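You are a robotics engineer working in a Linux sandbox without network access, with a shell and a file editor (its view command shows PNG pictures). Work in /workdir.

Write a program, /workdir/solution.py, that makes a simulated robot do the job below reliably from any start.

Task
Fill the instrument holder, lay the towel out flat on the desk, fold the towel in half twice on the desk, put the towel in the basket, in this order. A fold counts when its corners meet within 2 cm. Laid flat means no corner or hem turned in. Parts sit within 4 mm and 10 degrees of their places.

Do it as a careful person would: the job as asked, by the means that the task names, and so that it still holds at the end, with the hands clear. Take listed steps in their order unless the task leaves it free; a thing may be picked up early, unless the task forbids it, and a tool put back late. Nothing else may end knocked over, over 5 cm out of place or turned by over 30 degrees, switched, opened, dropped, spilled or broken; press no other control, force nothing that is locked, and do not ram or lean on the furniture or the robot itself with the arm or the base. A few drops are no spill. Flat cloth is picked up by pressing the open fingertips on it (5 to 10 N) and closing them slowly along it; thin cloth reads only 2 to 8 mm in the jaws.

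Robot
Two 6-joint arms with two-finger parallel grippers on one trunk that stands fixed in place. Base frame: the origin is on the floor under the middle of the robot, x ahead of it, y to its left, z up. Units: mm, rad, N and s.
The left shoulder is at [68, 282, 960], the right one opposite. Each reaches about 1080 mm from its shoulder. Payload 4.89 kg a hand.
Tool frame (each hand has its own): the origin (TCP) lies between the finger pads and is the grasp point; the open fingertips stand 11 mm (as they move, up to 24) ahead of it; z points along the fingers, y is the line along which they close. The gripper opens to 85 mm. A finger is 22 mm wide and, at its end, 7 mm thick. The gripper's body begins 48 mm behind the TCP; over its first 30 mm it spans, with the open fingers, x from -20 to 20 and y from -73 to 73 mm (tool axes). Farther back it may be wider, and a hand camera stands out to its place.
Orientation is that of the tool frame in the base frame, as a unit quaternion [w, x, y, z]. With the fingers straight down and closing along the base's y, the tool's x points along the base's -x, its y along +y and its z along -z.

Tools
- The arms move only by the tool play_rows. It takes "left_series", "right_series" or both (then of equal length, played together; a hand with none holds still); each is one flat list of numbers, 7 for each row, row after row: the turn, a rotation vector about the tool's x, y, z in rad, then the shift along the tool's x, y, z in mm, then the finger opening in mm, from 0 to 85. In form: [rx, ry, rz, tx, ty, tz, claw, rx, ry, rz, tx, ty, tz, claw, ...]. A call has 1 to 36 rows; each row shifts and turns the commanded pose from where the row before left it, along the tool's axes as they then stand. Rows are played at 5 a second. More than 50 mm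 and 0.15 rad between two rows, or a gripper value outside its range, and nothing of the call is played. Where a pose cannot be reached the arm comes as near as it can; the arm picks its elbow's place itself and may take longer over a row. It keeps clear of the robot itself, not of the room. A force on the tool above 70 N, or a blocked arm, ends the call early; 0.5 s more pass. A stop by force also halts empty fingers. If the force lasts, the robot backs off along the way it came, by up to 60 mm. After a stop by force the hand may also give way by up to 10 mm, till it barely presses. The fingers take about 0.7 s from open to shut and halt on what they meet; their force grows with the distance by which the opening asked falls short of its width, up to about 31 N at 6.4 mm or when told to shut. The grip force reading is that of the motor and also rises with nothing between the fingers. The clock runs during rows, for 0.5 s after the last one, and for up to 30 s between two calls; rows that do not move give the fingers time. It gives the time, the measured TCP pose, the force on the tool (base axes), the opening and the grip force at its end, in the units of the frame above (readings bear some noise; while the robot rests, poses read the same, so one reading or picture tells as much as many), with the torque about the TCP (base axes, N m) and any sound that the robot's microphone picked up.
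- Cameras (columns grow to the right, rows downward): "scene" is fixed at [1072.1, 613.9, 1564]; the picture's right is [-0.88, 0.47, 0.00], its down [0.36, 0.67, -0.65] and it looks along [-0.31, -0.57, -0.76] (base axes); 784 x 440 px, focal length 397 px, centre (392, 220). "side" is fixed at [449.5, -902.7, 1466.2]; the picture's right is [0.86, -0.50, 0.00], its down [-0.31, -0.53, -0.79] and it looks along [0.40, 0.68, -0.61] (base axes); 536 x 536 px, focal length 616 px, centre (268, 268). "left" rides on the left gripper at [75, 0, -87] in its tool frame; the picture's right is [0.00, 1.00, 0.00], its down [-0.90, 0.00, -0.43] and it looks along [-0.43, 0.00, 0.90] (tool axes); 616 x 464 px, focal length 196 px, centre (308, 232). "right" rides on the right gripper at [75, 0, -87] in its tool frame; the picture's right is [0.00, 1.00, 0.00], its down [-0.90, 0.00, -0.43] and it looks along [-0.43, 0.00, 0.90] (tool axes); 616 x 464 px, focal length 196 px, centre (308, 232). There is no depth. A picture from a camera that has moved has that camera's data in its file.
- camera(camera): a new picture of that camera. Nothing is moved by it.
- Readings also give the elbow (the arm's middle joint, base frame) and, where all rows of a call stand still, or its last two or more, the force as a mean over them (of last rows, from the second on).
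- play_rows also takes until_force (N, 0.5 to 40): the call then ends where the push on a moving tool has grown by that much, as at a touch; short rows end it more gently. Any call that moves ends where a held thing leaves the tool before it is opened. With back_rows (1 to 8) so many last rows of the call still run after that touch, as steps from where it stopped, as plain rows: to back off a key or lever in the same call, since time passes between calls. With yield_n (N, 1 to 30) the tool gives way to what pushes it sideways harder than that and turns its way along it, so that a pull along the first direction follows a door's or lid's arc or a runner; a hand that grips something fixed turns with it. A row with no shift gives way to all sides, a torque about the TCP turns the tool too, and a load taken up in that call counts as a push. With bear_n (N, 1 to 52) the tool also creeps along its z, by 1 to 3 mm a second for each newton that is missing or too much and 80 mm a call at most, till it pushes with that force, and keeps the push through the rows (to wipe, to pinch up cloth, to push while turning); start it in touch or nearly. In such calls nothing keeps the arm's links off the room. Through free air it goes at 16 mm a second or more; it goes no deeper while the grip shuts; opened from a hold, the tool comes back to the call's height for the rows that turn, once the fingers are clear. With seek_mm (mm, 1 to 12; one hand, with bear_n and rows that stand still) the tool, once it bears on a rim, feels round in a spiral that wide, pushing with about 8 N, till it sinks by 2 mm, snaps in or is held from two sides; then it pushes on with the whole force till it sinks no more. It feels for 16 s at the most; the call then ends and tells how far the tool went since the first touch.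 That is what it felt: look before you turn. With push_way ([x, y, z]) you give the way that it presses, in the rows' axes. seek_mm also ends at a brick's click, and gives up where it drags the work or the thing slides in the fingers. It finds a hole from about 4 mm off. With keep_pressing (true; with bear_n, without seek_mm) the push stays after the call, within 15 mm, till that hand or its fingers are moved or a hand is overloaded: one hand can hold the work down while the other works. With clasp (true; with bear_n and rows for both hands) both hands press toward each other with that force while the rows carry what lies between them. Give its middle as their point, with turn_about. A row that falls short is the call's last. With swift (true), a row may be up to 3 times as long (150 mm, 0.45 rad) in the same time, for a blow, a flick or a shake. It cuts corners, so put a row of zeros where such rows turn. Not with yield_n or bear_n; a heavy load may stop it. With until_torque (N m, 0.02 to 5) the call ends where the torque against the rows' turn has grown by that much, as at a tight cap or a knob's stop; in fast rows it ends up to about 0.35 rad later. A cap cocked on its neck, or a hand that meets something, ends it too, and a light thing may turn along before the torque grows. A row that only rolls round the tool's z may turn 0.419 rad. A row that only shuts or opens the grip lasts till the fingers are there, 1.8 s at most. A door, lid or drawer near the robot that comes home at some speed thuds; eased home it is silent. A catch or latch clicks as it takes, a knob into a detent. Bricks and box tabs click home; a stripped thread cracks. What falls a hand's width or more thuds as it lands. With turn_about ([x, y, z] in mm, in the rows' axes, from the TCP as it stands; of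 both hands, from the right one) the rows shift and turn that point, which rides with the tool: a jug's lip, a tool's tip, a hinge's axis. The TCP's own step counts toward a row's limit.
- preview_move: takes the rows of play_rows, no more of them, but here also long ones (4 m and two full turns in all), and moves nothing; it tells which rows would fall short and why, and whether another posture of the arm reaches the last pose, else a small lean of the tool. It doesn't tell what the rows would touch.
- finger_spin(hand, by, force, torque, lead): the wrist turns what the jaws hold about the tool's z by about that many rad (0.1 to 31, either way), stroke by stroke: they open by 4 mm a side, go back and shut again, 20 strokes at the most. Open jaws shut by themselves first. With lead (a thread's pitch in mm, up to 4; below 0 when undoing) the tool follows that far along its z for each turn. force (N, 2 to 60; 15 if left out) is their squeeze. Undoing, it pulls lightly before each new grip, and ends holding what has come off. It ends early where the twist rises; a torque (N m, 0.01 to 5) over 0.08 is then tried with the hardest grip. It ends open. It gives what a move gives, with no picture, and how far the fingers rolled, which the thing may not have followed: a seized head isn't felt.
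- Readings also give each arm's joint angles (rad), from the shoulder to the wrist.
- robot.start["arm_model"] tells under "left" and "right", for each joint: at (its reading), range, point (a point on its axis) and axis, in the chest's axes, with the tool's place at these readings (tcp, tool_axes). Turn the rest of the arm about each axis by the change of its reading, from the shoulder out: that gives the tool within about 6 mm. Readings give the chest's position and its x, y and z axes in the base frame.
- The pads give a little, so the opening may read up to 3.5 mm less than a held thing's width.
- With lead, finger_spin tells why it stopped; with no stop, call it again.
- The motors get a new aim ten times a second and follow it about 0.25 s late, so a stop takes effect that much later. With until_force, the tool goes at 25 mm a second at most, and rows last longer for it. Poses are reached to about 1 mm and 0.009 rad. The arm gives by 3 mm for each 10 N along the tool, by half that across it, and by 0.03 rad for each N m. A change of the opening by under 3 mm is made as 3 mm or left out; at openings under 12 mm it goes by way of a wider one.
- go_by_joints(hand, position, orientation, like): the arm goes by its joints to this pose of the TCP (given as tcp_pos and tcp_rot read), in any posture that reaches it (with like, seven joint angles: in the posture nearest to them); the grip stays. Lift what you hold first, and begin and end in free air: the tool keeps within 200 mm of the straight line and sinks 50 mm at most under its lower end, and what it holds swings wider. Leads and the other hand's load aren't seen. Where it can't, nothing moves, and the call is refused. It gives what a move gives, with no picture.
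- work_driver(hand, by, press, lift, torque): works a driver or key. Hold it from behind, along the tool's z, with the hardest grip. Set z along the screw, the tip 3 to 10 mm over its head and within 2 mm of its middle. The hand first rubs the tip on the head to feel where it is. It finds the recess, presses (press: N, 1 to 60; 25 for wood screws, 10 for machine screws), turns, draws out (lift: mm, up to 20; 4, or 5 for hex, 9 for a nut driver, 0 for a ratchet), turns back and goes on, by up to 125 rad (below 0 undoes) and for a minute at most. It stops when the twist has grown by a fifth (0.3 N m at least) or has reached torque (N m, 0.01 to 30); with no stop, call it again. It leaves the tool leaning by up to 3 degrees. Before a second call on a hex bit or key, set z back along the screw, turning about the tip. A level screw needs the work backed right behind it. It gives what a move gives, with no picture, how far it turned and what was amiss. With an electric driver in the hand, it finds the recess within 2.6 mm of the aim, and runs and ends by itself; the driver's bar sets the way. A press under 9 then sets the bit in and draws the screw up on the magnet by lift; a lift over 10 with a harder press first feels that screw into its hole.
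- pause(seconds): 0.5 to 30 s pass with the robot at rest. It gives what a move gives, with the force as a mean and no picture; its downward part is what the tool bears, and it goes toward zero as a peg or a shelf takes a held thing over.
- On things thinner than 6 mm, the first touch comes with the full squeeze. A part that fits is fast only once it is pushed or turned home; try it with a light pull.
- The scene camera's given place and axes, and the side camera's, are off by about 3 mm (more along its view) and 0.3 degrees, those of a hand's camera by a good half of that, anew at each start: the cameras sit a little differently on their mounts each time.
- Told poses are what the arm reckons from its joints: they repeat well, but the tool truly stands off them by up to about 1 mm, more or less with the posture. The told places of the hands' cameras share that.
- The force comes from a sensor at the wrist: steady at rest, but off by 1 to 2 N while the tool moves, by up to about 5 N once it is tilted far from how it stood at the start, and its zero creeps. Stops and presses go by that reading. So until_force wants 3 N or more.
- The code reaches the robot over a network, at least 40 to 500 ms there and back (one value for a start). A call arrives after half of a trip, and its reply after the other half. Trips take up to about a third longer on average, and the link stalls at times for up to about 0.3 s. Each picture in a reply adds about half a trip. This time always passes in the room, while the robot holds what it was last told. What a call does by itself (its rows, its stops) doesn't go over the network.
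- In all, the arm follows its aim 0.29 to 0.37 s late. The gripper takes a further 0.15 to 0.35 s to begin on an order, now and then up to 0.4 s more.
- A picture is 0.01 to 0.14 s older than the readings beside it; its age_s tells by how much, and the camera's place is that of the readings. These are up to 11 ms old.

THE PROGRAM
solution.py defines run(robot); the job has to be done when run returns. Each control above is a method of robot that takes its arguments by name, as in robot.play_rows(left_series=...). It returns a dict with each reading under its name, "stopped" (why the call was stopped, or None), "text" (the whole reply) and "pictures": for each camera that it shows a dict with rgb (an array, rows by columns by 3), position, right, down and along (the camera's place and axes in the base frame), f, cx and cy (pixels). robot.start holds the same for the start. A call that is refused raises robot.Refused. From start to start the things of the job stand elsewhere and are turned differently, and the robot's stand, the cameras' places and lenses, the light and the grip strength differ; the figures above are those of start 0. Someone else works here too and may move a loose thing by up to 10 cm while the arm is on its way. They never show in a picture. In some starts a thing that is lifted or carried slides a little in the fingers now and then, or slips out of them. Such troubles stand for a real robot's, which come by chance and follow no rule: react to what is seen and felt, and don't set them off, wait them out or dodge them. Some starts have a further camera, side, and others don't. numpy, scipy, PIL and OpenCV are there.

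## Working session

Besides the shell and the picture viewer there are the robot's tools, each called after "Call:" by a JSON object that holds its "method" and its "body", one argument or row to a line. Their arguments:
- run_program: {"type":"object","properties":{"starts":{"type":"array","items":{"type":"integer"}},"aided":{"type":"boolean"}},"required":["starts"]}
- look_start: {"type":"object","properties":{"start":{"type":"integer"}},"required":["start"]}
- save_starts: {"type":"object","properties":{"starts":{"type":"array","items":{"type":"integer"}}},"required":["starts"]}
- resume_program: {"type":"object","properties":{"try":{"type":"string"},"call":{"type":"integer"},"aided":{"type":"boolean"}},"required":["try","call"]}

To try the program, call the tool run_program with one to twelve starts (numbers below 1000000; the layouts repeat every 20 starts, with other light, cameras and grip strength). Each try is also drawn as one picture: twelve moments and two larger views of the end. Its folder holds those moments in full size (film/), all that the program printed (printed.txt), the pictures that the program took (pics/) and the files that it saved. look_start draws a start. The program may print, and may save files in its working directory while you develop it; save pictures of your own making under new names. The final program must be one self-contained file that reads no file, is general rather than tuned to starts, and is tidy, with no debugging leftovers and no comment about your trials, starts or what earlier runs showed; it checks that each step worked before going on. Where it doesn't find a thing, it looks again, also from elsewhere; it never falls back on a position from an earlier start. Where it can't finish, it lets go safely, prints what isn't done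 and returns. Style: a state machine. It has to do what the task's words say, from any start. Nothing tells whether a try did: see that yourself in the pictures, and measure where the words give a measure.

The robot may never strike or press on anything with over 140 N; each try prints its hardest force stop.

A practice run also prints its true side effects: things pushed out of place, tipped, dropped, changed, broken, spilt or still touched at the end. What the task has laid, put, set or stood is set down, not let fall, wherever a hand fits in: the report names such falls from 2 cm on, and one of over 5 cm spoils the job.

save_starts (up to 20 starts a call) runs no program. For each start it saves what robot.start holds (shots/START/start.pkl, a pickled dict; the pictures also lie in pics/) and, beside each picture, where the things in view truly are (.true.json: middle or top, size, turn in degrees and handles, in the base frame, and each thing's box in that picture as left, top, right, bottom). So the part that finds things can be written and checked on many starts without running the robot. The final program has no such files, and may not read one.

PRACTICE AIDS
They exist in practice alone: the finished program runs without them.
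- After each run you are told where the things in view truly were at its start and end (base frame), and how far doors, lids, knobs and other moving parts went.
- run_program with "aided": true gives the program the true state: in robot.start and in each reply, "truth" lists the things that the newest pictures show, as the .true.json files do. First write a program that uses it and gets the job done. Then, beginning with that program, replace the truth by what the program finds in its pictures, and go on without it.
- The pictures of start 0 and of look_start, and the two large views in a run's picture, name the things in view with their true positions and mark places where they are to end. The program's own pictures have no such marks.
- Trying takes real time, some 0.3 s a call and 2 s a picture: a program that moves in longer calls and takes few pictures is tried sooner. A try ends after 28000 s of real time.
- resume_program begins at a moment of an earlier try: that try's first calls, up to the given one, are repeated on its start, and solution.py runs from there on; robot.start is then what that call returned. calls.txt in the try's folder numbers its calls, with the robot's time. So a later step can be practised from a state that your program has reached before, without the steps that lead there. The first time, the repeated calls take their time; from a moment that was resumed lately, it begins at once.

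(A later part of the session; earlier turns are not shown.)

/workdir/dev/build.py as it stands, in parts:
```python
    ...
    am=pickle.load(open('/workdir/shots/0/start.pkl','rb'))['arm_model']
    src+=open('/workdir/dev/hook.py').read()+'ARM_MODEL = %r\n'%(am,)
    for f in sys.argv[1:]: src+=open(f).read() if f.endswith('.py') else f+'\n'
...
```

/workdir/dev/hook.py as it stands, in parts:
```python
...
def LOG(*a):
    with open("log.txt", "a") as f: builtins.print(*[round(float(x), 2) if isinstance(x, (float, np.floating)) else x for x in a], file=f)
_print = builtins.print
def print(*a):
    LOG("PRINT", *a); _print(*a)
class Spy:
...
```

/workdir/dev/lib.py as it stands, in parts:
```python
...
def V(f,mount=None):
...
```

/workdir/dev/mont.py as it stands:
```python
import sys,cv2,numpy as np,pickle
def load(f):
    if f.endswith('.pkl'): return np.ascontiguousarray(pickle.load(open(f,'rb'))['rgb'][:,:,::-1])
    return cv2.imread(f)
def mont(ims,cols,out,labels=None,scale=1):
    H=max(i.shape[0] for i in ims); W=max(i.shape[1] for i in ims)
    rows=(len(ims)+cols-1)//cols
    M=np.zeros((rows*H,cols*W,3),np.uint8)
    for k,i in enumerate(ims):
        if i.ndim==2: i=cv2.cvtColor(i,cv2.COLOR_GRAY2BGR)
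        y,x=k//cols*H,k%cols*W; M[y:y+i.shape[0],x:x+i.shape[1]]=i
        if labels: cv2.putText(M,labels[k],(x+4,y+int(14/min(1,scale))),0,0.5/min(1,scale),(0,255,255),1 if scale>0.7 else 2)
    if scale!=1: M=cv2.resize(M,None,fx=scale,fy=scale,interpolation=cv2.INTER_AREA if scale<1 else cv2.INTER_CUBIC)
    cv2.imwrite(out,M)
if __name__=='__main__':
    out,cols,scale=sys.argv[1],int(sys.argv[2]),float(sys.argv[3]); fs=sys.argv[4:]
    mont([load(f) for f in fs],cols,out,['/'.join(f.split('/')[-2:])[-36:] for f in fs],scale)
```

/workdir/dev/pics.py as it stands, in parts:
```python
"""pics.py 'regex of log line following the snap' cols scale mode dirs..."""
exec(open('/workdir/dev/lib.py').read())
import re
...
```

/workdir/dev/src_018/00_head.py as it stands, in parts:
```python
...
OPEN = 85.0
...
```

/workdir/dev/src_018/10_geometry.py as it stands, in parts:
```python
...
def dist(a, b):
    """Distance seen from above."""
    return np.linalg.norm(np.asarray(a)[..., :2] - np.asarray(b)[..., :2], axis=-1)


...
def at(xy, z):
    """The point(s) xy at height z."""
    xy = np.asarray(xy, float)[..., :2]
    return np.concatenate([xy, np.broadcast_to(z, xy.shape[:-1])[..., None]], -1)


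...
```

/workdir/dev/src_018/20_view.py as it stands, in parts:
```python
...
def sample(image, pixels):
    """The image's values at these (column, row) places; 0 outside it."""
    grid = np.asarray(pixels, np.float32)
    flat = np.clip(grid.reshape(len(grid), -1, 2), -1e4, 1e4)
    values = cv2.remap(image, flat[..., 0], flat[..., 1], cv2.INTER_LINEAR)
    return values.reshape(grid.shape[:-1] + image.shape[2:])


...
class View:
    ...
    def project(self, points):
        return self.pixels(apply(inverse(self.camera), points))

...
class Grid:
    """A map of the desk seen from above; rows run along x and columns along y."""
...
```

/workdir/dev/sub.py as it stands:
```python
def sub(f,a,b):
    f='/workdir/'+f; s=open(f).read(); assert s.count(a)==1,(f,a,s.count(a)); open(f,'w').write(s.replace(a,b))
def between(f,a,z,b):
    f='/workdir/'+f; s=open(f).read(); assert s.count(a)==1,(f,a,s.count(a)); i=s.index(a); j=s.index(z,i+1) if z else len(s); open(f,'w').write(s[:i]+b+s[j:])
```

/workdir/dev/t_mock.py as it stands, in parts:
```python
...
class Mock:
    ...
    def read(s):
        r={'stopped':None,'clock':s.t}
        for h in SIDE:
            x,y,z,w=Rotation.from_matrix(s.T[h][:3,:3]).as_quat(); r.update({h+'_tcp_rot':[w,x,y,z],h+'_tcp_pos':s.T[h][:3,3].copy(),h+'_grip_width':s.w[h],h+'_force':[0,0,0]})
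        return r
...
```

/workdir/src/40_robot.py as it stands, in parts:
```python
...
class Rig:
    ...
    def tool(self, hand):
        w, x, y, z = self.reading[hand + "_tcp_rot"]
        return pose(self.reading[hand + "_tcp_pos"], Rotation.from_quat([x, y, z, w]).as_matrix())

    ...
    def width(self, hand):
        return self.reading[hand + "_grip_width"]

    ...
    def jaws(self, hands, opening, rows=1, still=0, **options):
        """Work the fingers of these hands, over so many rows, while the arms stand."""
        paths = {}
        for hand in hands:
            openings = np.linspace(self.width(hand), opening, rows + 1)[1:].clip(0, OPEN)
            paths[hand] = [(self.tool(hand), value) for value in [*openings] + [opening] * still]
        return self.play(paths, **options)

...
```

Call:
{"method": "run_program", "body": {
  "starts": [20,21,22,24,25,27,29,31,32,33,34,38],
  "aided": true
}}

```text
start 20: the program ran to its end; ended at 384 s after 184 calls; force stops 0; side effects: trap towel is still touched; picture: runs/019_start20/film.png
truly, at the start (base frame, mm): instrument holder middle [930.0, 225.0, 751.0], turned 172.0 degrees; tone block middle [628.0, 213.0, 758.0], turned -99.0 degrees; cowbell middle [707.0, 308.0, 755.0], turned -95.0 degrees; pitch pipe middle [725.0, 194.0, 752.0], turned 58.0 degrees; hand bell middle [730.0, 91.0, 786.0], turned 91.0 degrees; tube shaker middle [863.0, 63.0, 775.0], turned 53.0 degrees; tube shaker middle [701.0, -33.0, 775.0], turned -143.0 degrees; towel middle [820.0, -117.0, 762.0], its own corners [[878.0, -130.0, 743.0], [927.0, -27.0, 747.0], [822.0, -31.0, 746.0], [679.0, -220.0, 743.0]], 23% lying open; desk top [940.0, -100.0, 740.0], turned -90.0 degrees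; basket top [790.0, -470.0, 744.0], turned -90.0 degrees; basket middle [790.0, -470.0, 760.0], turned -90.0 degrees
truly, at the end (base frame, mm): instrument holder middle [930.0, 225.0, 751.0], turned 172.0 degrees; tone block middle [960.0, 157.0, 764.0], turned -8.0 degrees; cowbell middle [991.0, 276.0, 761.0], turned 172.0 degrees; pitch pipe middle [882.0, 290.0, 758.0], turned 80.0 degrees; hand bell middle [954.0, 218.0, 792.0], turned -157.0 degrees; tube shaker middle [855.0, 168.0, 781.0], turned 60.0 degrees; tube shaker middle [864.0, 230.0, 781.0], turned -61.0 degrees; towel middle [488.0, -245.0, 561.0], its own corners [[517.0, -303.0, 367.0], [543.0, -193.0, 306.0], [508.0, -287.0, 614.0], [457.0, -271.0, 761.0]], 11% lying open; desk top [940.0, -100.0, 740.0], turned -90.0 degrees; basket top [790.0, -470.0, 744.0], turned -90.0 degrees; basket middle [790.0, -470.0, 760.0], turned -90.0 degrees
pick part: the tone block is not where it was
take neighbour: the left hand cannot get at the towel
recover towel: 85.1 is not a number from 0 to 85
recover towel: 85.1 is not a number from 0 to 85
recover towel: 85.1 is not a number from 0 to 85
recover towel: 85.1 is not a number from 0 to 85
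recover towel: 85.1 is not a number from 0 to 85
recover towel: 85.1 is not a number from 0 to 85
recover towel: 85.1 is not a number from 0 to 85
recover towel: 85.1 is not a number from 0 to 85
recover towel: 85.1 is not a number from 0 to 85
recover towel: 85.1 is not a number from 0 to 85
recover towel: 85.1 is not a number from 0 to 85
recover towel: 85.1 is not a number from 0 to 85
recover towel: 85.1 is not a number from 0 to 85
recover towel: 85.1 is not a number from 0 to 85
recover towel: 85.1 is not a number from 0 to 85
recover towel: 85.1 is not a number from 0 to 85
recover towel: 85.1 is not a number from 0 to 85
recover towel: 85.1 is not a number from 0 to 85
recover towel: 85.1 is not a number from 0 to 85
recover towel: 85.1 is not a number from 0 to 85
recover towel: 85.1 is not a number from 0 to 85
recover towel: 85.1 is not a number from 0 to 85
recover towel: 85.1 is not a number from 0 to 85
recover towel: 85.1 is not a number from 0 to 85
letting go: 85.1 is not a number from 0 to 85
Gave up at 'recover towel'. Not done: lay the towel flat and fold it twice; put the towel in the basket.

start 21: the program ran to its end; ended at 362 s after 183 calls; force stops 0; side effects: trap towel is still touched; picture: runs/019_start21/film.png
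truly, at the start (base frame, mm): instrument holder middle [903.0, 259.0, 751.0], turned -82.0 degrees; tone block middle [662.0, 372.0, 758.0], turned -89.0 degrees; cowbell middle [740.0, 400.0, 755.0], turned 86.0 degrees; pitch pipe middle [710.0, 158.0, 752.0], turned -119.0 degrees; hand bell middle [786.0, -9.0, 786.0], turned 29.0 degrees; tube shaker middle [749.0, 314.0, 775.0], turned 97.0 degrees; tube shaker middle [624.0, 52.0, 775.0], turned -138.0 degrees; towel middle [778.0, -102.0, 763.0], its own corners [[838.0, -114.0, 743.0], [882.0, -15.0, 754.0], [761.0, -6.0, 762.0], [628.0, -220.0, 751.0]], 23% lying open; desk top [940.0, -100.0, 740.0], turned -90.0 degrees; basket top [790.0, -470.0, 744.0], turned -90.0 degrees; basket middle [790.0, -470.0, 760.0], turned -90.0 degrees
truly, at the end (base frame, mm): instrument holder middle [903.0, 259.0, 751.0], turned -82.0 degrees; tone block middle [960.0, 306.0, 764.0], turned 98.0 degrees; cowbell middle [836.0, 305.0, 761.0], turned -83.0 degrees; pitch pipe middle [853.0, 195.0, 758.0], turned -109.0 degrees; hand bell middle [903.0, 284.0, 792.0], turned 37.0 degrees; tube shaker middle [977.0, 202.0, 781.0], turned 90.0 degrees; tube shaker middle [916.0, 194.0, 781.0], turned -131.0 degrees; towel middle [575.0, 155.0, 543.0], its own corners [[589.0, 61.0, 554.0], [608.0, 187.0, 798.0], [503.0, 137.0, 405.0], [573.0, 212.0, 284.0]], 11% lying open; desk top [940.0, -100.0, 740.0], turned -90.0 degrees; basket top [790.0, -470.0, 744.0], turned -90.0 degrees; leaflet middle [1142.0, 89.0, 873.0], turned -91.0 degrees
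pick part: the tone block is not where it was
take neighbour: the right hand cannot get at the towel
recover towel: 85.1 is not a number from 0 to 85
recover towel: 85.1 is not a number from 0 to 85
recover towel: 85.1 is not a number from 0 to 85
recover towel: 85.1 is not a number from 0 to 85
recover towel: 85.1 is not a number from 0 to 85
recover towel: 85.1 is not a number from 0 to 85
recover towel: 85.1 is not a number from 0 to 85
recover towel: 85.1 is not a number from 0 to 85
recover towel: 85.1 is not a number from 0 to 85
recover towel: 85.1 is not a number from 0 to 85
recover towel: 85.1 is not a number from 0 to 85
recover towel: 85.1 is not a number from 0 to 85
recover towel: 85.1 is not a number from 0 to 85
recover towel: 85.1 is not a number from 0 to 85
recover towel: 85.1 is not a number from 0 to 85
recover towel: 85.1 is not a number from 0 to 85
recover towel: 85.1 is not a number from 0 to 85
recover towel: 85.1 is not a number from 0 to 85
recover towel: 85.1 is not a number from 0 to 85
recover towel: 85.1 is not a number from 0 to 85
recover towel: 85.1 is not a number from 0 to 85
recover towel: 85.1 is not a number from 0 to 85
recover towel: 85.1 is not a number from 0 to 85
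recover towel: 85.1 is not a number from 0 to 85
letting go: 85.1 is not a number from 0 to 85
Gave up at 'recover towel'. Not done: lay the towel flat and fold it twice; put the towel in the basket.

start 22: the program ran to its end; ended at 355 s after 191 calls; force stops 0; side effects: trap towel is still touched; picture: runs/019_start22/film.png
truly, at the start (base frame, mm): instrument holder middle [890.0, 189.0, 751.0], turned -85.0 degrees; tone block middle [707.0, 405.0, 758.0], turned 105.0 degrees; cowbell middle [736.0, 293.0, 755.0], turned -86.0 degrees; pitch pipe middle [707.0, 209.0, 752.0], turned -89.0 degrees; hand bell middle [672.0, 116.0, 786.0], turned -66.0 degrees; tube shaker middle [643.0, -18.0, 775.0], turned 133.0 degrees; tube shaker middle [640.0, 188.0, 775.0], turned -72.0 degrees; towel middle [822.0, -140.0, 763.0], its own corners [[884.0, -141.0, 743.0], [906.0, -32.0, 747.0], [804.0, -53.0, 747.0], [694.0, -279.0, 747.0]], 24% lying open; desk top [940.0, -100.0, 740.0], turned -90.0 degrees; basket top [790.0, -470.0, 744.0], turned -90.0 degrees; basket middle [790.0, -470.0, 760.0], turned -90.0 degrees
truly, at the end (base frame, mm): instrument holder middle [890.0, 189.0, 751.0], turned -85.0 degrees; tone block middle [948.0, 235.0, 764.0], turned 95.0 degrees; cowbell middle [825.0, 238.0, 761.0], turned -85.0 degrees; pitch pipe middle [836.0, 128.0, 758.0], turned -98.0 degrees; hand bell middle [891.0, 214.0, 792.0], turned -61.0 degrees; tube shaker middle [900.0, 123.0, 781.0], turned 153.0 degrees; tube shaker middle [961.0, 129.0, 781.0], turned -67.0 degrees; towel middle [481.0, -244.0, 525.0], its own corners [[478.0, -287.0, 351.0], [496.0, -235.0, 260.0], [518.0, -201.0, 565.0], [474.0, -278.0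, 773.0]], 11% lying open; desk top [940.0, -100.0, 740.0], turned -90.0 degrees; basket top [790.0, -470.0, 744.0], turned -90.0 degrees; basket middle [790.0, -470.0, 760.0], turned -90.0 degrees
take neighbour: the left hand cannot get at the towel
recover towel: 85.1 is not a number from 0 to 85
recover towel: 85.1 is not a number from 0 to 85
recover towel: 85.1 is not a number from 0 to 85
recover towel: 85.1 is not a number from 0 to 85
recover towel: 85.1 is not a number from 0 to 85
recover towel: 85.1 is not a number from 0 to 85
recover towel: 85.1 is not a number from 0 to 85
recover towel: 85.1 is not a number from 0 to 85
recover towel: 85.1 is not a number from 0 to 85
recover towel: 85.1 is not a number from 0 to 85
recover towel: 85.1 is not a number from 0 to 85
recover towel: 85.1 is not a number from 0 to 85
recover towel: 85.1 is not a number from 0 to 85
recover towel: 85.1 is not a number from 0 to 85
recover towel: 85.1 is not a number from 0 to 85
recover towel: 85.1 is not a number from 0 to 85
recover towel: 85.1 is not a number from 0 to 85
recover towel: 85.1 is not a number from 0 to 85
recover towel: 85.1 is not a number from 0 to 85
recover towel: 85.1 is not a number from 0 to 85
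recover towel: 85.1 is not a number from 0 to 85
recover towel: 85.1 is not a number from 0 to 85
recover towel: 85.1 is not a number from 0 to 85
recover towel: 85.1 is not a number from 0 to 85
letting go: 85.1 is not a number from 0 to 85
Gave up at 'recover towel'. Not done: lay the towel flat and fold it twice; put the towel in the basket.

start 24: the program ran to its end; ended at 476 s after 253 calls; force stops 0; side effects: none; picture: runs/019_start24/film.png
truly, at the start (base frame, mm): instrument holder middle [907.0, 286.0, 751.0], turned -176.0 degrees; tone block middle [641.0, 316.0, 758.0], turned 58.0 degrees; cowbell middle [686.0, 427.0, 755.0], turned -21.0 degrees; pitch pipe middle [668.0, 10.0, 752.0], turned -129.0 degrees; hand bell middle [743.0, 310.0, 786.0], turned 60.0 degrees; tube shaker middle [665.0, 190.0, 775.0], turned -69.0 degrees; tube shaker middle [808.0, 81.0, 775.0], turned 58.0 degrees; towel middle [830.0, -46.0, 763.0], its own corners [[890.0, -51.0, 743.0], [927.0, 52.0, 748.0], [817.0, 44.0, 748.0], [684.0, -167.0, 747.0]], 23% lying open; desk top [940.0, -50.0, 740.0], turned -90.0 degrees; basket top [790.0, -420.0, 744.0], turned -90.0 degrees; basket middle [790.0, -420.0, 760.0], turned -90.0 degrees
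truly, at the end (base frame, mm): instrument holder middle [907.0, 286.0, 751.0], turned -176.0 degrees; tone block middle [950.0, 227.0, 764.0], turned 4.0 degrees; cowbell middle [957.0, 349.0, 761.0], turned -176.0 degrees; pitch pipe middle [847.0, 340.0, 758.0], turned -95.0 degrees; hand bell middle [931.0, 285.0, 792.0], turned 64.0 degrees; tube shaker middle [841.0, 277.0, 781.0], turned -105.0 degrees; tube shaker middle [846.0, 215.0, 781.0], turned 62.0 degrees; towel middle [834.0, -92.0, 745.0], its own corners [[1033.0, -233.0, 756.0], [1071.0, 43.0, 762.0], [660.0, -132.0, 756.0], [602.0, -218.0, 744.0]], 76% lying open; desk top [940.0, -50.0, 740.0], turned -90.0 degrees; basket top [790.0, -420.0, 744.0], turned -90.0 degrees
pick part: the tube shaker is not where it was
check flat: the towel does not lie flat
recover towel: 85.3 is not a number from 0 to 85
recover towel: 85.3 is not a number from 0 to 85
recover towel: 85.3 is not a number from 0 to 85
recover towel: 85.3 is not a number from 0 to 85
recover towel: 85.3 is not a number from 0 to 85
recover towel: 85.3 is not a number from 0 to 85
recover towel: 85.3 is not a number from 0 to 85
recover towel: 85.3 is not a number from 0 to 85
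recover towel: 85.3 is not a number from 0 to 85
recover towel: 85.3 is not a number from 0 to 85
recover towel: 85.3 is not a number from 0 to 85
recover towel: 85.3 is not a number from 0 to 85
recover towel: 85.3 is not a number from 0 to 85
recover towel: 85.3 is not a number from 0 to 85
recover towel: 85.3 is not a number from 0 to 85
recover towel: 85.3 is not a number from 0 to 85
recover towel: 85.3 is not a number from 0 to 85
recover towel: 85.3 is not a number from 0 to 85
recover towel: 85.3 is not a number from 0 to 85
recover towel: 85.3 is not a number from 0 to 85
recover towel: 85.3 is not a number from 0 to 85
recover towel: 85.3 is not a number from 0 to 85
recover towel: 85.3 is not a number from 0 to 85
recover towel: 85.3 is not a number from 0 to 85
letting go: 85.3 is not a number from 0 to 85
Gave up at 'recover towel'. Not done: lay the towel flat and fold it twice; put the towel in the basket.

start 25: the program ran to its end; ended at 691 s after 275 calls; force stops 0; side effects: none; picture: runs/019_start25/film.png
truly, at the start (base frame, mm): instrument holder middle [911.0, 122.0, 751.0], turned -168.0 degrees; tone block middle [703.0, 413.0, 758.0], turned -99.0 degrees; cowbell middle [912.0, 375.0, 755.0], turned -4.0 degrees; pitch pipe middle [709.0, 20.0, 752.0], turned 80.0 degrees; hand bell middle [973.0, 298.0, 786.0], turned 164.0 degrees; tube shaker middle [662.0, 182.0, 775.0], turned 10.0 degrees; tube shaker middle [728.0, 156.0, 775.0], turned 31.0 degrees; towel middle [796.0, -204.0, 763.0], its own corners [[859.0, -195.0, 743.0], [865.0, -86.0, 748.0], [770.0, -117.0, 748.0], [682.0, -358.0, 748.0]], 24% lying open; desk top [940.0, -100.0, 740.0], turned -90.0 degrees; basket top [790.0, -470.0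, 744.0], turned -90.0 degrees; basket middle [790.0, -470.0, 760.0], turned -90.0 degrees
truly, at the end (base frame, mm): instrument holder middle [911.0, 122.0, 751.0], turned -168.0 degrees; tone block middle [962.0, 69.0, 764.0], turned -168.0 degrees; cowbell middle [951.0, 191.0, 761.0], turned -168.0 degrees; pitch pipe middle [842.0, 168.0, 758.0], turned 93.0 degrees; hand bell middle [935.0, 125.0, 792.0], turned 160.0 degrees; tube shaker middle [847.0, 104.0, 781.0], turned -23.0 degrees; tube shaker middle [859.0, 43.0, 781.0], turned 27.0 degrees; towel middle [694.0, -181.0, 718.0], its own corners [[578.0, -334.0, 606.0], [565.0, -53.0, 598.0], [892.0, -30.0, 756.0], [904.0, -324.0, 743.0]], 70% lying open; desk top [940.0, -100.0, 740.0], turned -90.0 degrees; basket top [790.0, -470.0, 744.0], turned -90.0 degrees; basket middle [790.0, -470.0, 760.0], turned -90.0 degrees
take neighbour: the left hand cannot get at the towel
turn over: the towel does not slide into place

start 27: the program ran to its end; ended at 632 s after 270 calls; force stops 0; side effects: trap towel is still touched; picture: runs/019_start27/film.png
truly, at the start (base frame, mm): instrument holder middle [917.0, 153.0, 751.0], turned 101.0 degrees; tone block middle [822.0, 384.0, 758.0], turned -103.0 degrees; cowbell middle [723.0, 271.0, 755.0], turned -91.0 degrees; pitch pipe middle [732.0, 470.0, 752.0], turned 60.0 degrees; hand bell middle [647.0, 170.0, 786.0], turned 178.0 degrees; tube shaker middle [683.0, -23.0, 775.0], turned -113.0 degrees; tube shaker middle [782.0, -12.0, 775.0], turned -102.0 degrees; towel middle [818.0, -189.0, 763.0], its own corners [[870.0, -220.0, 743.0], [944.0, -137.0, 746.0], [847.0, -103.0, 746.0], [655.0, -240.0,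 782.0]], 23% lying open; desk top [940.0, -100.0, 740.0], turned -90.0 degrees; basket top [790.0, -470.0, 744.0], turned -90.0 degrees; basket middle [790.0, -470.0, 760.0], turned -90.0 degrees
truly, at the end (base frame, mm): instrument holder middle [917.0, 153.0, 751.0], turned 101.0 degrees; tone block middle [862.0, 103.0, 764.0], turned 100.0 degrees; cowbell middle [985.0, 111.0, 761.0], turned 101.0 degrees; pitch pipe middle [964.0, 219.0, 758.0], turned 146.0 degrees; hand bell middle [917.0, 129.0, 792.0], turned -172.0 degrees; tube shaker middle [901.0, 218.0, 781.0], turned -87.0 degrees; tube shaker middle [839.0, 206.0, 781.0], turned -91.0 degrees; towel middle [707.0, -173.0, 725.0], its own corners [[914.0, -319.0, 762.0], [918.0, -40.0, 743.0], [590.0, -29.0, 616.0], [591.0, -326.0, 630.0]], 71% lying open; desk top [940.0, -100.0, 740.0], turned -90.0 degrees; basket top [790.0, -470.0, 744.0], turned -90.0 degrees; basket middle [790.0, -470.0, 760.0], turned -90.0 degrees
take neighbour: the right hand cannot get at the towel
turn over: the towel does not slide into place

start 29: the program ran to its end; ended at 550 s after 229 calls; force stops 0; side effects: trap towel is still touched; picture: runs/019_start29/film.png
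truly, at the start (base frame, mm): instrument holder middle [893.0, 347.0, 751.0], turned -87.0 degrees; tone block middle [674.0, 417.0, 758.0], turned -163.0 degrees; cowbell middle [738.0, 328.0, 755.0], turned -95.0 degrees; pitch pipe middle [656.0, 127.0, 752.0], turned -58.0 degrees; hand bell middle [763.0, 134.0, 786.0], turned -127.0 degrees; tube shaker middle [681.0, -30.0, 775.0], turned -99.0 degrees; tube shaker middle [934.0, 51.0, 775.0], turned 54.0 degrees; towel middle [867.0, -138.0, 764.0], its own corners [[922.0, -160.0, 743.0], [985.0, -66.0, 754.0], [875.0, -47.0, 747.0], [715.0, -222.0, 779.0]], 23% lying open; desk top [940.0, -100.0, 740.0], turned -90.0 degrees; basket top [790.0, -470.0, 744.0], turned -90.0 degrees; basket middle [790.0, -470.0, 760.0], turned -90.0 degrees
truly, at the end (base frame, mm): instrument holder middle [893.0, 347.0, 751.0], turned -87.0 degrees; tone block middle [953.0, 390.0, 764.0], turned -87.0 degrees; cowbell middle [831.0, 399.0, 761.0], turned -87.0 degrees; pitch pipe middle [838.0, 289.0, 758.0], turned -41.0 degrees; hand bell middle [894.0, 373.0, 792.0], turned -109.0 degrees; tube shaker middle [901.0, 282.0, 781.0], turned -66.0 degrees; tube shaker middle [963.0, 285.0, 781.0], turned 72.0 degrees; towel middle [477.0, -249.0, 534.0], its own corners [[550.0, -210.0, 401.0], [420.0, -204.0, 274.0], [430.0, -327.0, 539.0], [473.0, -279.0, 808.0]], 11% lying open; desk top [940.0, -100.0, 740.0], turned -90.0 degrees; basket top [790.0, -470.0, 744.0], turned -90.0 degrees; basket middle [790.0, -470.0, 760.0], turned -90.0 degrees
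pick part: the tone block is not where it was
take neighbour: the left hand cannot get at the towel
take neighbour: the left hand cannot get at the towel
recover towel: 85.1 is not a number from 0 to 85
recover towel: 85.1 is not a number from 0 to 85
recover towel: 85.1 is not a number from 0 to 85
recover towel: 85.1 is not a number from 0 to 85
recover towel: 85.1 is not a number from 0 to 85
recover towel: 85.1 is not a number from 0 to 85
recover towel: 85.1 is not a number from 0 to 85
recover towel: 85.1 is not a number from 0 to 85
recover towel: 85.1 is not a number from 0 to 85
recover towel: 85.1 is not a number from 0 to 85
recover towel: 85.1 is not a number from 0 to 85
recover towel: 85.1 is not a number from 0 to 85
recover towel: 85.1 is not a number from 0 to 85
recover towel: 85.1 is not a number from 0 to 85
recover towel: 85.1 is not a number from 0 to 85
recover towel: 85.1 is not a number from 0 to 85
recover towel: 85.1 is not a number from 0 to 85
recover towel: 85.1 is not a number from 0 to 85
recover towel: 85.1 is not a number from 0 to 85
recover towel: 85.1 is not a number from 0 to 85
recover towel: 85.1 is not a number from 0 to 85
recover towel: 85.1 is not a number from 0 to 85
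recover towel: 85.1 is not a number from 0 to 85
letting go: 85.1 is not a number from 0 to 85
Gave up at 'recover towel'. Not done: lay the towel flat and fold it twice; put the towel in the basket.

start 31: the program ran to its end; ended at 501 s after 264 calls; force stops 0; side effects: none; picture: runs/019_start31/film.png
truly, at the start (base frame, mm): instrument holder middle [940.0, 231.0, 751.0], turned 2.0 degrees; tone block middle [644.0, 315.0, 758.0], turned -86.0 degrees; cowbell middle [713.0, 53.0, 755.0], turned 87.0 degrees; pitch pipe middle [700.0, 160.0, 752.0], turned 95.0 degrees; hand bell middle [906.0, 37.0, 786.0], turned -89.0 degrees; tube shaker middle [716.0, -41.0, 775.0], turned 178.0 degrees; tube shaker middle [717.0, 289.0, 775.0], turned -73.0 degrees; towel middle [789.0, -197.0, 764.0], its own corners [[845.0, -212.0, 743.0], [902.0, -115.0, 754.0], [779.0, -109.0, 753.0], [634.0, -289.0, 744.0]], 22% lying open; desk top [940.0, -100.0, 740.0], turned -90.0 degrees; basket top [790.0, -470.0, 744.0], turned -90.0 degrees
truly, at the end (base frame, mm): instrument holder middle [940.0, 231.0, 751.0], turned 2.0 degrees; tone block middle [898.0, 292.0, 764.0], turned 2.0 degrees; cowbell middle [888.0, 170.0, 761.0], turned 2.0 degrees; pitch pipe middle [997.0, 175.0, 758.0], turned 97.0 degrees; hand bell middle [915.0, 233.0, 792.0], turned -71.0 degrees; tube shaker middle [1006.0, 238.0, 781.0], turned 150.0 degrees; tube shaker middle [1004.0, 299.0, 781.0], turned -71.0 degrees; towel middle [835.0, -120.0, 746.0], its own corners [[678.0, -193.0, 751.0], [595.0, -225.0, 743.0], [1035.0, -260.0, 760.0], [1069.0, 4.0, 764.0]], 71% lying open; desk top [940.0, -100.0, 740.0], turned -90.0 degrees; basket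 top [790.0, -470.0, 744.0], turned -90.0 degrees
check flat: the towel does not lie flat
recover towel: 85.1 is not a number from 0 to 85
recover towel: 85.1 is not a number from 0 to 85
recover towel: 85.1 is not a number from 0 to 85
recover towel: 85.1 is not a number from 0 to 85
recover towel: 85.1 is not a number from 0 to 85
recover towel: 85.1 is not a number from 0 to 85
recover towel: 85.1 is not a number from 0 to 85
recover towel: 85.1 is not a number from 0 to 85
recover towel: 85.1 is not a number from 0 to 85
recover towel: 85.1 is not a number from 0 to 85
recover towel: 85.1 is not a number from 0 to 85
recover towel: 85.1 is not a number from 0 to 85
recover towel: 85.1 is not a number from 0 to 85
recover towel: 85.1 is not a number from 0 to 85
recover towel: 85.1 is not a number from 0 to 85
recover towel: 85.1 is not a number from 0 to 85
recover towel: 85.1 is not a number from 0 to 85
recover towel: 85.1 is not a number from 0 to 85
recover towel: 85.1 is not a number from 0 to 85
recover towel: 85.1 is not a number from 0 to 85
recover towel: 85.1 is not a number from 0 to 85
recover towel: 85.1 is not a number from 0 to 85
recover towel: 85.1 is not a number from 0 to 85
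recover towel: 85.1 is not a number from 0 to 85
letting go: 85.1 is not a number from 0 to 85
Gave up at 'recover towel'. Not done: lay the towel flat and fold it twice; put the towel in the basket.

start 32: the program ran to its end; ended at 350 s after 167 calls; force stops 0; side effects: trap towel is still touched; picture: runs/019_start32/film.png
truly, at the start (base frame, mm): instrument holder middle [928.0, 211.0, 751.0], turned -162.0 degrees; tone block middle [815.0, 419.0, 758.0], turned 124.0 degrees; cowbell middle [686.0, 256.0, 755.0], turned -62.0 degrees; pitch pipe middle [826.0, 11.0, 752.0], turned 127.0 degrees; hand bell middle [652.0, 76.0, 786.0], turned 99.0 degrees; tube shaker middle [722.0, 95.0, 775.0], turned -33.0 degrees; tube shaker middle [716.0, 364.0, 775.0], turned 52.0 degrees; towel middle [783.0, -151.0, 764.0], its own corners [[841.0, -160.0, 743.0], [883.0, -58.0, 751.0], [772.0, -64.0, 749.0], [661.0, -270.0, 743.0]], 23% lying open; desk top [940.0, -100.0, 740.0], turned -90.0 degrees; basket top [790.0, -470.0, 744.0], turned -90.0 degrees; basket middle [790.0, -470.0, 760.0], turned -90.0 degrees
truly, at the end (base frame, mm): instrument holder middle [928.0, 211.0, 751.0], turned -162.0 degrees; tone block middle [985.0, 165.0, 764.0], turned -162.0 degrees; cowbell middle [960.0, 285.0, 761.0], turned -162.0 degrees; pitch pipe middle [856.0, 248.0, 758.0], turned 145.0 degrees; hand bell middle [954.0, 216.0, 792.0], turned -153.0 degrees; tube shaker middle [887.0, 128.0, 781.0], turned -30.0 degrees; tube shaker middle [866.0, 186.0, 781.0], turned 10.0 degrees; towel middle [579.0, 144.0, 577.0], its own corners [[597.0, 62.0, 383.0], [523.0, 187.0, 324.0], [583.0, 14.0, 701.0], [646.0, 156.0, 780.0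]], 11% lying open; desk top [940.0, -100.0, 740.0], turned -90.0 degrees; basket top [790.0, -470.0, 744.0], turned -90.0 degrees; leaflet middle [1176.0, 222.0, 873.0], turned -90.0 degrees
take neighbour: the right hand cannot get at the towel
recover towel: 85.2 is not a number from 0 to 85
recover towel: 85.2 is not a number from 0 to 85
recover towel: 85.2 is not a number from 0 to 85
recover towel: 85.2 is not a number from 0 to 85
recover towel: 85.2 is not a number from 0 to 85
recover towel: 85.2 is not a number from 0 to 85
recover towel: 85.2 is not a number from 0 to 85
recover towel: 85.2 is not a number from 0 to 85
recover towel: 85.2 is not a number from 0 to 85
recover towel: 85.2 is not a number from 0 to 85
recover towel: 85.2 is not a number from 0 to 85
recover towel: 85.2 is not a number from 0 to 85
recover towel: 85.2 is not a number from 0 to 85
recover towel: 85.2 is not a number from 0 to 85
recover towel: 85.2 is not a number from 0 to 85
recover towel: 85.2 is not a number from 0 to 85
recover towel: 85.2 is not a number from 0 to 85
recover towel: 85.2 is not a number from 0 to 85
recover towel: 85.2 is not a number from 0 to 85
recover towel: 85.2 is not a number from 0 to 85
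recover towel: 85.2 is not a number from 0 to 85
recover towel: 85.2 is not a number from 0 to 85
recover towel: 85.2 is not a number from 0 to 85
recover towel: 85.2 is not a number from 0 to 85
letting go: 85.2 is not a number from 0 to 85
Gave up at 'recover towel'. Not done: lay the towel flat and fold it twice; put the towel in the basket.

start 33: the program ran to its end; ended at 459 s after 199 calls; force stops 0; side effects: trap towel is still touched; picture: runs/019_start33/film.png
truly, at the start (base frame, mm): instrument holder middle [935.0, 297.0, 751.0], turned -12.0 degrees; tone block middle [642.0, 363.0, 758.0], turned -99.0 degrees; cowbell middle [892.0, 108.0, 755.0], turned 155.0 degrees; pitch pipe middle [747.0, 280.0, 752.0], turned 66.0 degrees; hand bell middle [741.0, 440.0, 786.0], turned 135.0 degrees; tube shaker middle [693.0, 191.0, 775.0], turned -44.0 degrees; tube shaker middle [706.0, -38.0, 775.0], turned -178.0 degrees; towel middle [766.0, -142.0, 764.0], its own corners [[816.0, -176.0, 743.0], [898.0, -100.0, 744.0], [800.0, -64.0, 755.0], [581.0, -183.0, 747.0]], 22% lying open; desk top [940.0, -100.0, 740.0], turned -90.0 degrees; basket top [790.0, -470.0, 744.0], turned -90.0 degrees; basket middle [790.0, -470.0, 760.0], turned -90.0 degrees
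truly, at the end (base frame, mm): instrument holder middle [935.0, 297.0, 751.0], turned -12.0 degrees; tone block middle [909.0, 366.0, 764.0], turned 168.0 degrees; cowbell middle [868.0, 251.0, 761.0], turned -12.0 degrees; pitch pipe middle [976.0, 228.0, 758.0], turned 69.0 degrees; hand bell middle [910.0, 305.0, 792.0], turned 123.0 degrees; tube shaker middle [1013.0, 347.0, 781.0], turned -25.0 degrees; tube shaker middle [1000.0, 286.0, 781.0], turned -116.0 degrees; towel middle [478.0, -250.0, 577.0], its own corners [[443.0, -288.0, 581.0], [481.0, -297.0, 811.0], [528.0, -235.0, 435.0], [456.0, -186.0, 314.0]], 13% lying open; desk top [940.0, -100.0, 740.0], turned -90.0 degrees; basket top [790.0, -470.0, 744.0], turned -90.0 degrees; basket middle [790.0, -470.0, 760.0], turned -90.0 degrees
pick part: the fingers met something on the way to the tone block
take neighbour: the left hand cannot get at the towel
recover towel: 85.1 is not a number from 0 to 85
recover towel: 85.1 is not a number from 0 to 85
recover towel: 85.1 is not a number from 0 to 85
recover towel: 85.1 is not a number from 0 to 85
recover towel: 85.1 is not a number from 0 to 85
recover towel: 85.1 is not a number from 0 to 85
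recover towel: 85.1 is not a number from 0 to 85
recover towel: 85.1 is not a number from 0 to 85
recover towel: 85.1 is not a number from 0 to 85
recover towel: 85.1 is not a number from 0 to 85
recover towel: 85.1 is not a number from 0 to 85
recover towel: 85.1 is not a number from 0 to 85
recover towel: 85.1 is not a number from 0 to 85
recover towel: 85.1 is not a number from 0 to 85
recover towel: 85.1 is not a number from 0 to 85
recover towel: 85.1 is not a number from 0 to 85
recover towel: 85.1 is not a number from 0 to 85
recover towel: 85.1 is not a number from 0 to 85
recover towel: 85.1 is not a number from 0 to 85
recover towel: 85.1 is not a number from 0 to 85
recover towel: 85.1 is not a number from 0 to 85
recover towel: 85.1 is not a number from 0 to 85
recover towel: 85.1 is not a number from 0 to 85
recover towel: 85.1 is not a number from 0 to 85
letting go: 85.1 is not a number from 0 to 85
Gave up at 'recover towel'. Not done: lay the towel flat and fold it twice; put the towel in the basket.

start 34: the program ran to its end; ended at 478 s after 257 calls; force stops 0; side effects: trap towel is still touched; picture: runs/019_start34/film.png
truly, at the start (base frame, mm): instrument holder middle [940.0, 255.0, 751.0], turned -85.0 degrees; tone block middle [664.0, 294.0, 758.0], turned -86.0 degrees; cowbell middle [805.0, 5.0, 755.0], turned 178.0 degrees; pitch pipe middle [703.0, 30.0, 752.0], turned 142.0 degrees; hand bell middle [773.0, 280.0, 786.0], turned -144.0 degrees; tube shaker middle [743.0, 142.0, 775.0], turned -130.0 degrees; tube shaker middle [660.0, 424.0, 775.0], turned -89.0 degrees; towel middle [789.0, -160.0, 763.0], its own corners [[851.0, -167.0, 743.0], [888.0, -63.0, 752.0], [783.0, -71.0, 747.0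], [634.0, -275.0, 747.0]], 24% lying open; desk top [940.0, -100.0, 740.0], turned -90.0 degrees; basket top [790.0, -470.0, 744.0], turned -90.0 degrees; basket middle [790.0, -470.0, 760.0], turned -90.0 degrees
truly, at the end (base frame, mm): instrument holder middle [939.0, 255.0, 751.0], turned -85.0 degrees; tone block middle [996.0, 301.0, 764.0], turned 95.0 degrees; cowbell middle [875.0, 304.0, 761.0], turned -85.0 degrees; pitch pipe middle [886.0, 194.0, 758.0], turned 144.0 degrees; hand bell middle [940.0, 281.0, 792.0], turned -139.0 degrees; tube shaker middle [1009.0, 195.0, 781.0], turned -127.0 degrees; tube shaker middle [949.0, 189.0, 781.0], turned -114.0 degrees; towel middle [481.0, -244.0, 579.0], its own corners [[438.0, -276.0, 586.0], [476.0, -272.0, 796.0], [563.0, -242.0, 437.0], [446.0, -255.0, 317.0]], 10% lying open; desk top [940.0, -100.0, 740.0], turned -90.0 degrees; basket top [790.0, -470.0, 744.0], turned -90.0 degrees; basket middle [790.0, -470.0, 760.0], turned -90.0 degrees
pick part: the fingers met something on the way to the tone block
place part: the tube shaker does not go into its pocket
take neighbour: the left hand cannot get at the towel
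recover towel: 85.2 is not a number from 0 to 85
recover towel: 85.2 is not a number from 0 to 85
recover towel: 85.2 is not a number from 0 to 85
recover towel: 85.2 is not a number from 0 to 85
recover towel: 85.2 is not a number from 0 to 85
recover towel: 85.2 is not a number from 0 to 85
recover towel: 85.2 is not a number from 0 to 85
recover towel: 85.2 is not a number from 0 to 85
recover towel: 85.2 is not a number from 0 to 85
recover towel: 85.2 is not a number from 0 to 85
recover towel: 85.2 is not a number from 0 to 85
recover towel: 85.2 is not a number from 0 to 85
recover towel: 85.2 is not a number from 0 to 85
recover towel: 85.2 is not a number from 0 to 85
recover towel: 85.2 is not a number from 0 to 85
recover towel: 85.2 is not a number from 0 to 85
recover towel: 85.2 is not a number from 0 to 85
recover towel: 85.2 is not a number from 0 to 85
recover towel: 85.2 is not a number from 0 to 85
recover towel: 85.2 is not a number from 0 to 85
recover towel: 85.2 is not a number from 0 to 85
recover towel: 85.2 is not a number from 0 to 85
recover towel: 85.2 is not a number from 0 to 85
recover towel: 85.2 is not a number from 0 to 85
letting go: 85.2 is not a number from 0 to 85
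Gave up at 'recover towel'. Not done: lay the towel flat and fold it twice; put the towel in the basket.

start 38: the program ran to its end; ended at 652 s after 265 calls; force stops 0; side effects: none; picture: runs/019_start38/film.png
truly, at the start (base frame, mm): instrument holder middle [918.0, 165.0, 751.0], turned 116.0 degrees; tone block middle [630.0, 240.0, 758.0], turned -89.0 degrees; cowbell middle [798.0, 430.0, 755.0], turned 74.0 degrees; pitch pipe middle [733.0, 233.0, 752.0], turned -86.0 degrees; hand bell middle [681.0, -37.0, 786.0], turned -85.0 degrees; tube shaker middle [735.0, 141.0, 775.0], turned 47.0 degrees; tube shaker middle [644.0, 98.0, 775.0], turned 3.0 degrees; towel middle [754.0, -145.0, 763.0], its own corners [[814.0, -148.0, 743.0], [850.0, -42.0, 754.0], [743.0, -59.0, 750.0], [623.0, -267.0, 743.0]], 22% lying open; desk top [940.0, -100.0, 740.0], turned -90.0 degrees; basket top [790.0, -470.0, 744.0], turned -90.0 degrees
truly, at the end (base frame, mm): instrument holder middle [918.0, 165.0, 751.0], turned 116.0 degrees; tone block middle [878.0, 102.0, 764.0], turned -65.0 degrees; cowbell middle [993.0, 141.0, 761.0], turned 116.0 degrees; pitch pipe middle [945.0, 240.0, 758.0], turned -47.0 degrees; hand bell middle [925.0, 141.0, 792.0], turned -59.0 degrees; tube shaker middle [828.0, 195.0, 781.0], turned 58.0 degrees; tube shaker middle [885.0, 222.0, 781.0], turned 14.0 degrees; towel middle [719.0, -170.0, 729.0], its own corners [[570.0, -320.0, 640.0], [564.0, -45.0, 633.0], [930.0, -17.0, 743.0], [937.0, -316.0, 743.0]], 79% lying open; desk top [940.0, -100.0, 740.0], turned -90.0 degrees; basket top [790.0, -470.0, 744.0], turned -90.0 degrees; basket middle [790.0, -470.0, 760.0], turned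 -90.0 degrees
place part: a move ended early: stopped in row 10 (left hand): the held thing left the tool; the commanded pose is now the measured one
pick part: the tube shaker is not where it was
turn over: the towel does not slide into place
```

```bash
cd /workdir; python3 - <<'E'
import sys; sys.path.insert(0,'/workdir/dev')
from sub import *
sub('src/40_robot.py','''            openings = np.linspace(self.width(hand), opening, rows + 1)[1:].clip(0, OPEN)
            paths[hand] = [(self.tool(hand), value) for value in [*openings] + [opening] * still]''','''            openings = np.r_[np.linspace(self.width(hand), opening, rows + 1)[1:], [opening] * still]
            paths[hand] = [(self.tool(hand), value) for value in openings.clip(0, OPEN)]''')
sub('dev/hook.py','''    LOG("PRINT", *a); _print(*a)''','''    LOG("PRINT", *a)''')
E
for s in 20 21 22 24 25 27 29 31 32 33 34 38; do echo "== $s $(grep -E '^(pinched|spread|hang|STATE turn|STATE fold)' runs/019_start$s/log.txt | awk '/^pinched/{printf " p%s%s", substr($2,1,1), $3} /^spread/{printf " S%d(%s,%s)", $2, $(NF-1), $NF} /^hang/{gsub(/\.0/,""); printf " \n    %s ", $0} /^STATE/{printf " %s", $2}')"; done; cd dev; python3 pics.py '^neighbour' 6 2.4 450,-420,1000,320 ../runs/019_start*
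```

```text
== 20  pr4.8 pl3.9 S533(3.9,3.6) 
    hang [[923, 23, 817], [930, -218, 905]] right  
== 21  pr3.8 pl3.8 S534(3.8,2.9) 
    hang [[949, 9, 814], [931, -198, 844]] left  
== 22  pr4.0 pl6.7 S511(6.7,2.4) 
    hang [[947, 67, 904], [944, -220, 834]] left WRONG 
== 24  pr4.4 pl3.9 S535(3.9,3.1) 
    hang [[958, 7, 814], [905, -101, 996]] left   pr4.7 S252(3.6,4.7)
== 25  pr6.3 pl2.8 S427(2.4,4.9) pr7.7 S535(2.4,3.8) 
    hang [[922, -53, 816], [935, -281, 833]] right   pl3.8 S492(3.8,3.8) pr4.5 S490(3.8,4.5) pl5.9 S534(5.6,3.8) 
    hang [[916, -60, 815], [888, -274, 840]] left   pr4.9 S254(5.6,4.5) turn
== 27  pr7.9 pl6.5 S432(5.3,4.8) pr5.3 S520(5.3,4.3) 
    hang [[962, -6, 922], [940, -233, 825]] left   pr6.5 S435(4.8,4.8) pl3.6 S534(3.1,4.3) 
    hang [[1019, -39, 848], [947, -233, 816]] left   pr4.3 S289(3.6,4.3) turn pr4.8
== 29  pr7.8 pl7.8 S497(7.8,3.7) pl4.4 S534(3.7,3.7) 
    hang [[952, 9, 828], [954, -201, 821]] right   pl4.1 S535(4.1,3.7) 
    hang [[943, 3, 816], [951, -205, 816]] right  
== 31  pr7.9 pl3.6 S517(3.6,7.6) pr4.0 S533(3.6,4.0) 
    hang [[942, 7, 815], [954, -200, 817]] right WRONG  pr4.0 S240(3.6,4.0)
== 32  pr8.3 pl7.1 S511(4.1,4.4) 
    hang [[966, 41, 901], [953, -238, 859]] left  
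== 33  pr6.3 pl7.8 S519(7.8,4.8) pl4.1 S532(4.1,4.8) 
    hang [[909, -18, 838], [965, -220, 875]] right  
== 34  pr6.0 pl10.4 S425(9.2,4.4) pl3.6 S531(3.6,4.0) 
    hang [[969, 24, 948], [944, -228, 866]] left WRONG 
== 38  pr8.4 pl7.8 S357(6.8,2.8) pr4.3 S461(6.8,4.3) pl4.3 S534(4.3,4.3) 
    hang [[922, -36, 821], [907, -227, 843]] left   pr4.7 S243(4.3,4.0) turn
```

View /workdir/v/a.png

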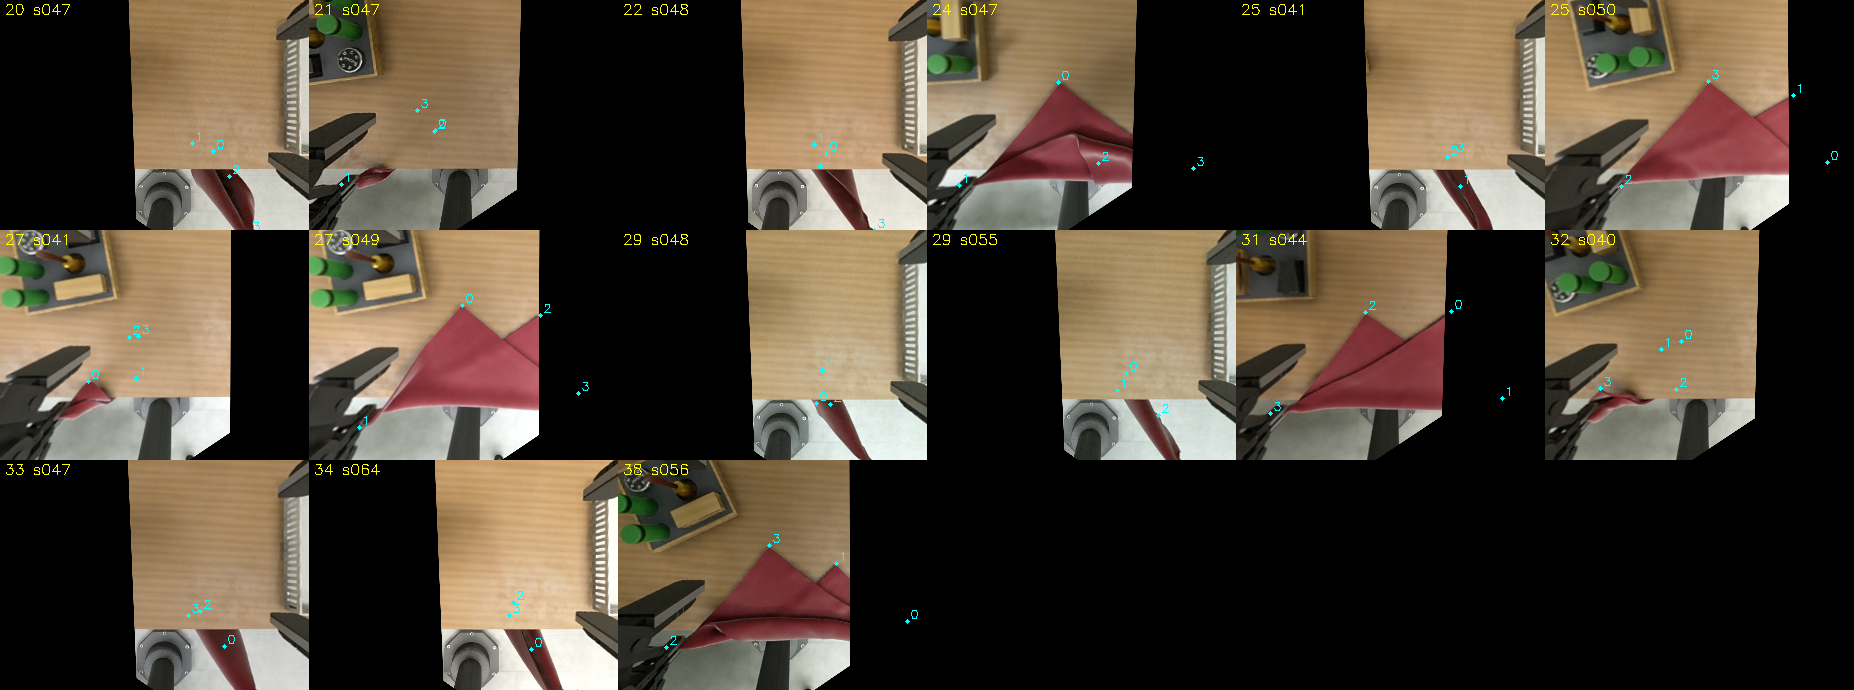

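```bash
cd /workdir; for s in 24 25 27 31 38; do echo == $s; grep -E '^(flat|square)' runs/019_start$s/log.txt | sed 's/\.0//g' | cut -c1-170 | head -6; done; cd dev; python3 pics.py '^flat' 8 2.2 520,-400,1100,130 ../runs/019_start*; cp ../v/a.png ../v/b.png;  python3 - <<'E'
exec(open('/workdir/dev/lib.py').read())
import re
ims=[];lab=[]
for d in sorted(glob.glob('/workdir/runs/019_start*')):
    L=open(d+'/log.txt').read().split('\n'); fs=[re.search(r'snap (\S+)',L[i-1]).group(1) for i,l in enumerate(L) if l=='flaps']
    for k in range(0,len(fs),4):
        g=Grid((540,-480),(940,220),2.2); tot=0;cnt=0
        for f in fs[k+2:k+4]:
            v=V(f'{d}/{f}.pkl'); px=v.project(at(g.xy,748)); w=sample(v.free,px)/dist(g.xy,v.position)**8; tot=tot+sample(v.bgr,px)*w[...,None]; cnt=cnt+w
        ims.append(np.uint8(255*(tot/(cnt[...,None]+1e-40)/255)**.75)[::-1,::-1].copy()); lab.append(d[-2:]+' '+fs[k][:4])
mont(ims,5,'/workdir/v/a.png',lab)
E
```

```text
== 24
flat? [[591, -255], [1025, -224], [1019, 47], [560, -72]] [ 15.   26.9 -23.5 112.3] [1.1 4.  1.5 3.2] 15.82 0.74
flat? [[602, -221], [1038, -227], [1071, 46], [605, -37]] [ 13.8  23.  -23.3 114.4] [1.4 5.2 6.  0.3] 9.9 0.77
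== 25
flat? [[590, -335], [992, -333], [984, -46], [591, -40]] [48.5 10.6 57.   3.1] [0.6 3.8 0.8 2.2] 112 0.84
square [[590, -335], [992, -333], [984, -45], [591, -40]]
square [[590, -331], [985, -336], [983, -39], [590, -41]]
square [[588, -331], [968, -336], [967, -36], [591, -38]]
square [[589, -331], [953, -334], [949, -33], [591, -35]]
square [[589, -331], [938, -331], [932, -31], [591, -36]]
== 27
flat? [[589, -308], [1009, -312], [1017, -24], [585, -17]] [30.4 10.  17.9  6.2] [1.6 2.  5.9 6.2] 6.66 0.89
square [[589, -308], [1009, -312], [1017, -24], [584, -16]]
square [[589, -310], [1001, -318], [1012, -24], [591, -20]]
square [[590, -312], [984, -322], [996, -28], [594, -24]]
square [[591, -314], [968, -321], [976, -26], [594, -23]]
square [[592, -312], [949, -318], [956, -23], [593, -22]]
== 31
flat? [[580, -263], [1009, -251], [1009, 20], [558, -110]] [ 20.7  26.4 -20.  143.6] [1.6 4.  2.9 3.4] 13.46 0.68
flat? [[595, -222], [1032, -255], [1063, 15], [601, -73]] [ 11.8  26.7 -20.5 148.3] [1.  2.8 1.1 0.8] 11.12 0.7
== 38
flat? [[584, -328], [990, -306], [980, -36], [586, -33]] [44.1 27.6 56.   2.9] [0.6 0.4 5.  2.7] 227 0.79
square [[584, -328], [989, -306], [981, -36], [587, -33]]
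square [[585, -321], [988, -309], [978, -11], [585, -28]]
square [[585, -318], [977, -316], [977, -18], [585, -25]]
square [[581, -319], [966, -320], [970, -20], [587, -23]]
square [[585, -319], [959, -319], [957, -17], [587, -24]]
```

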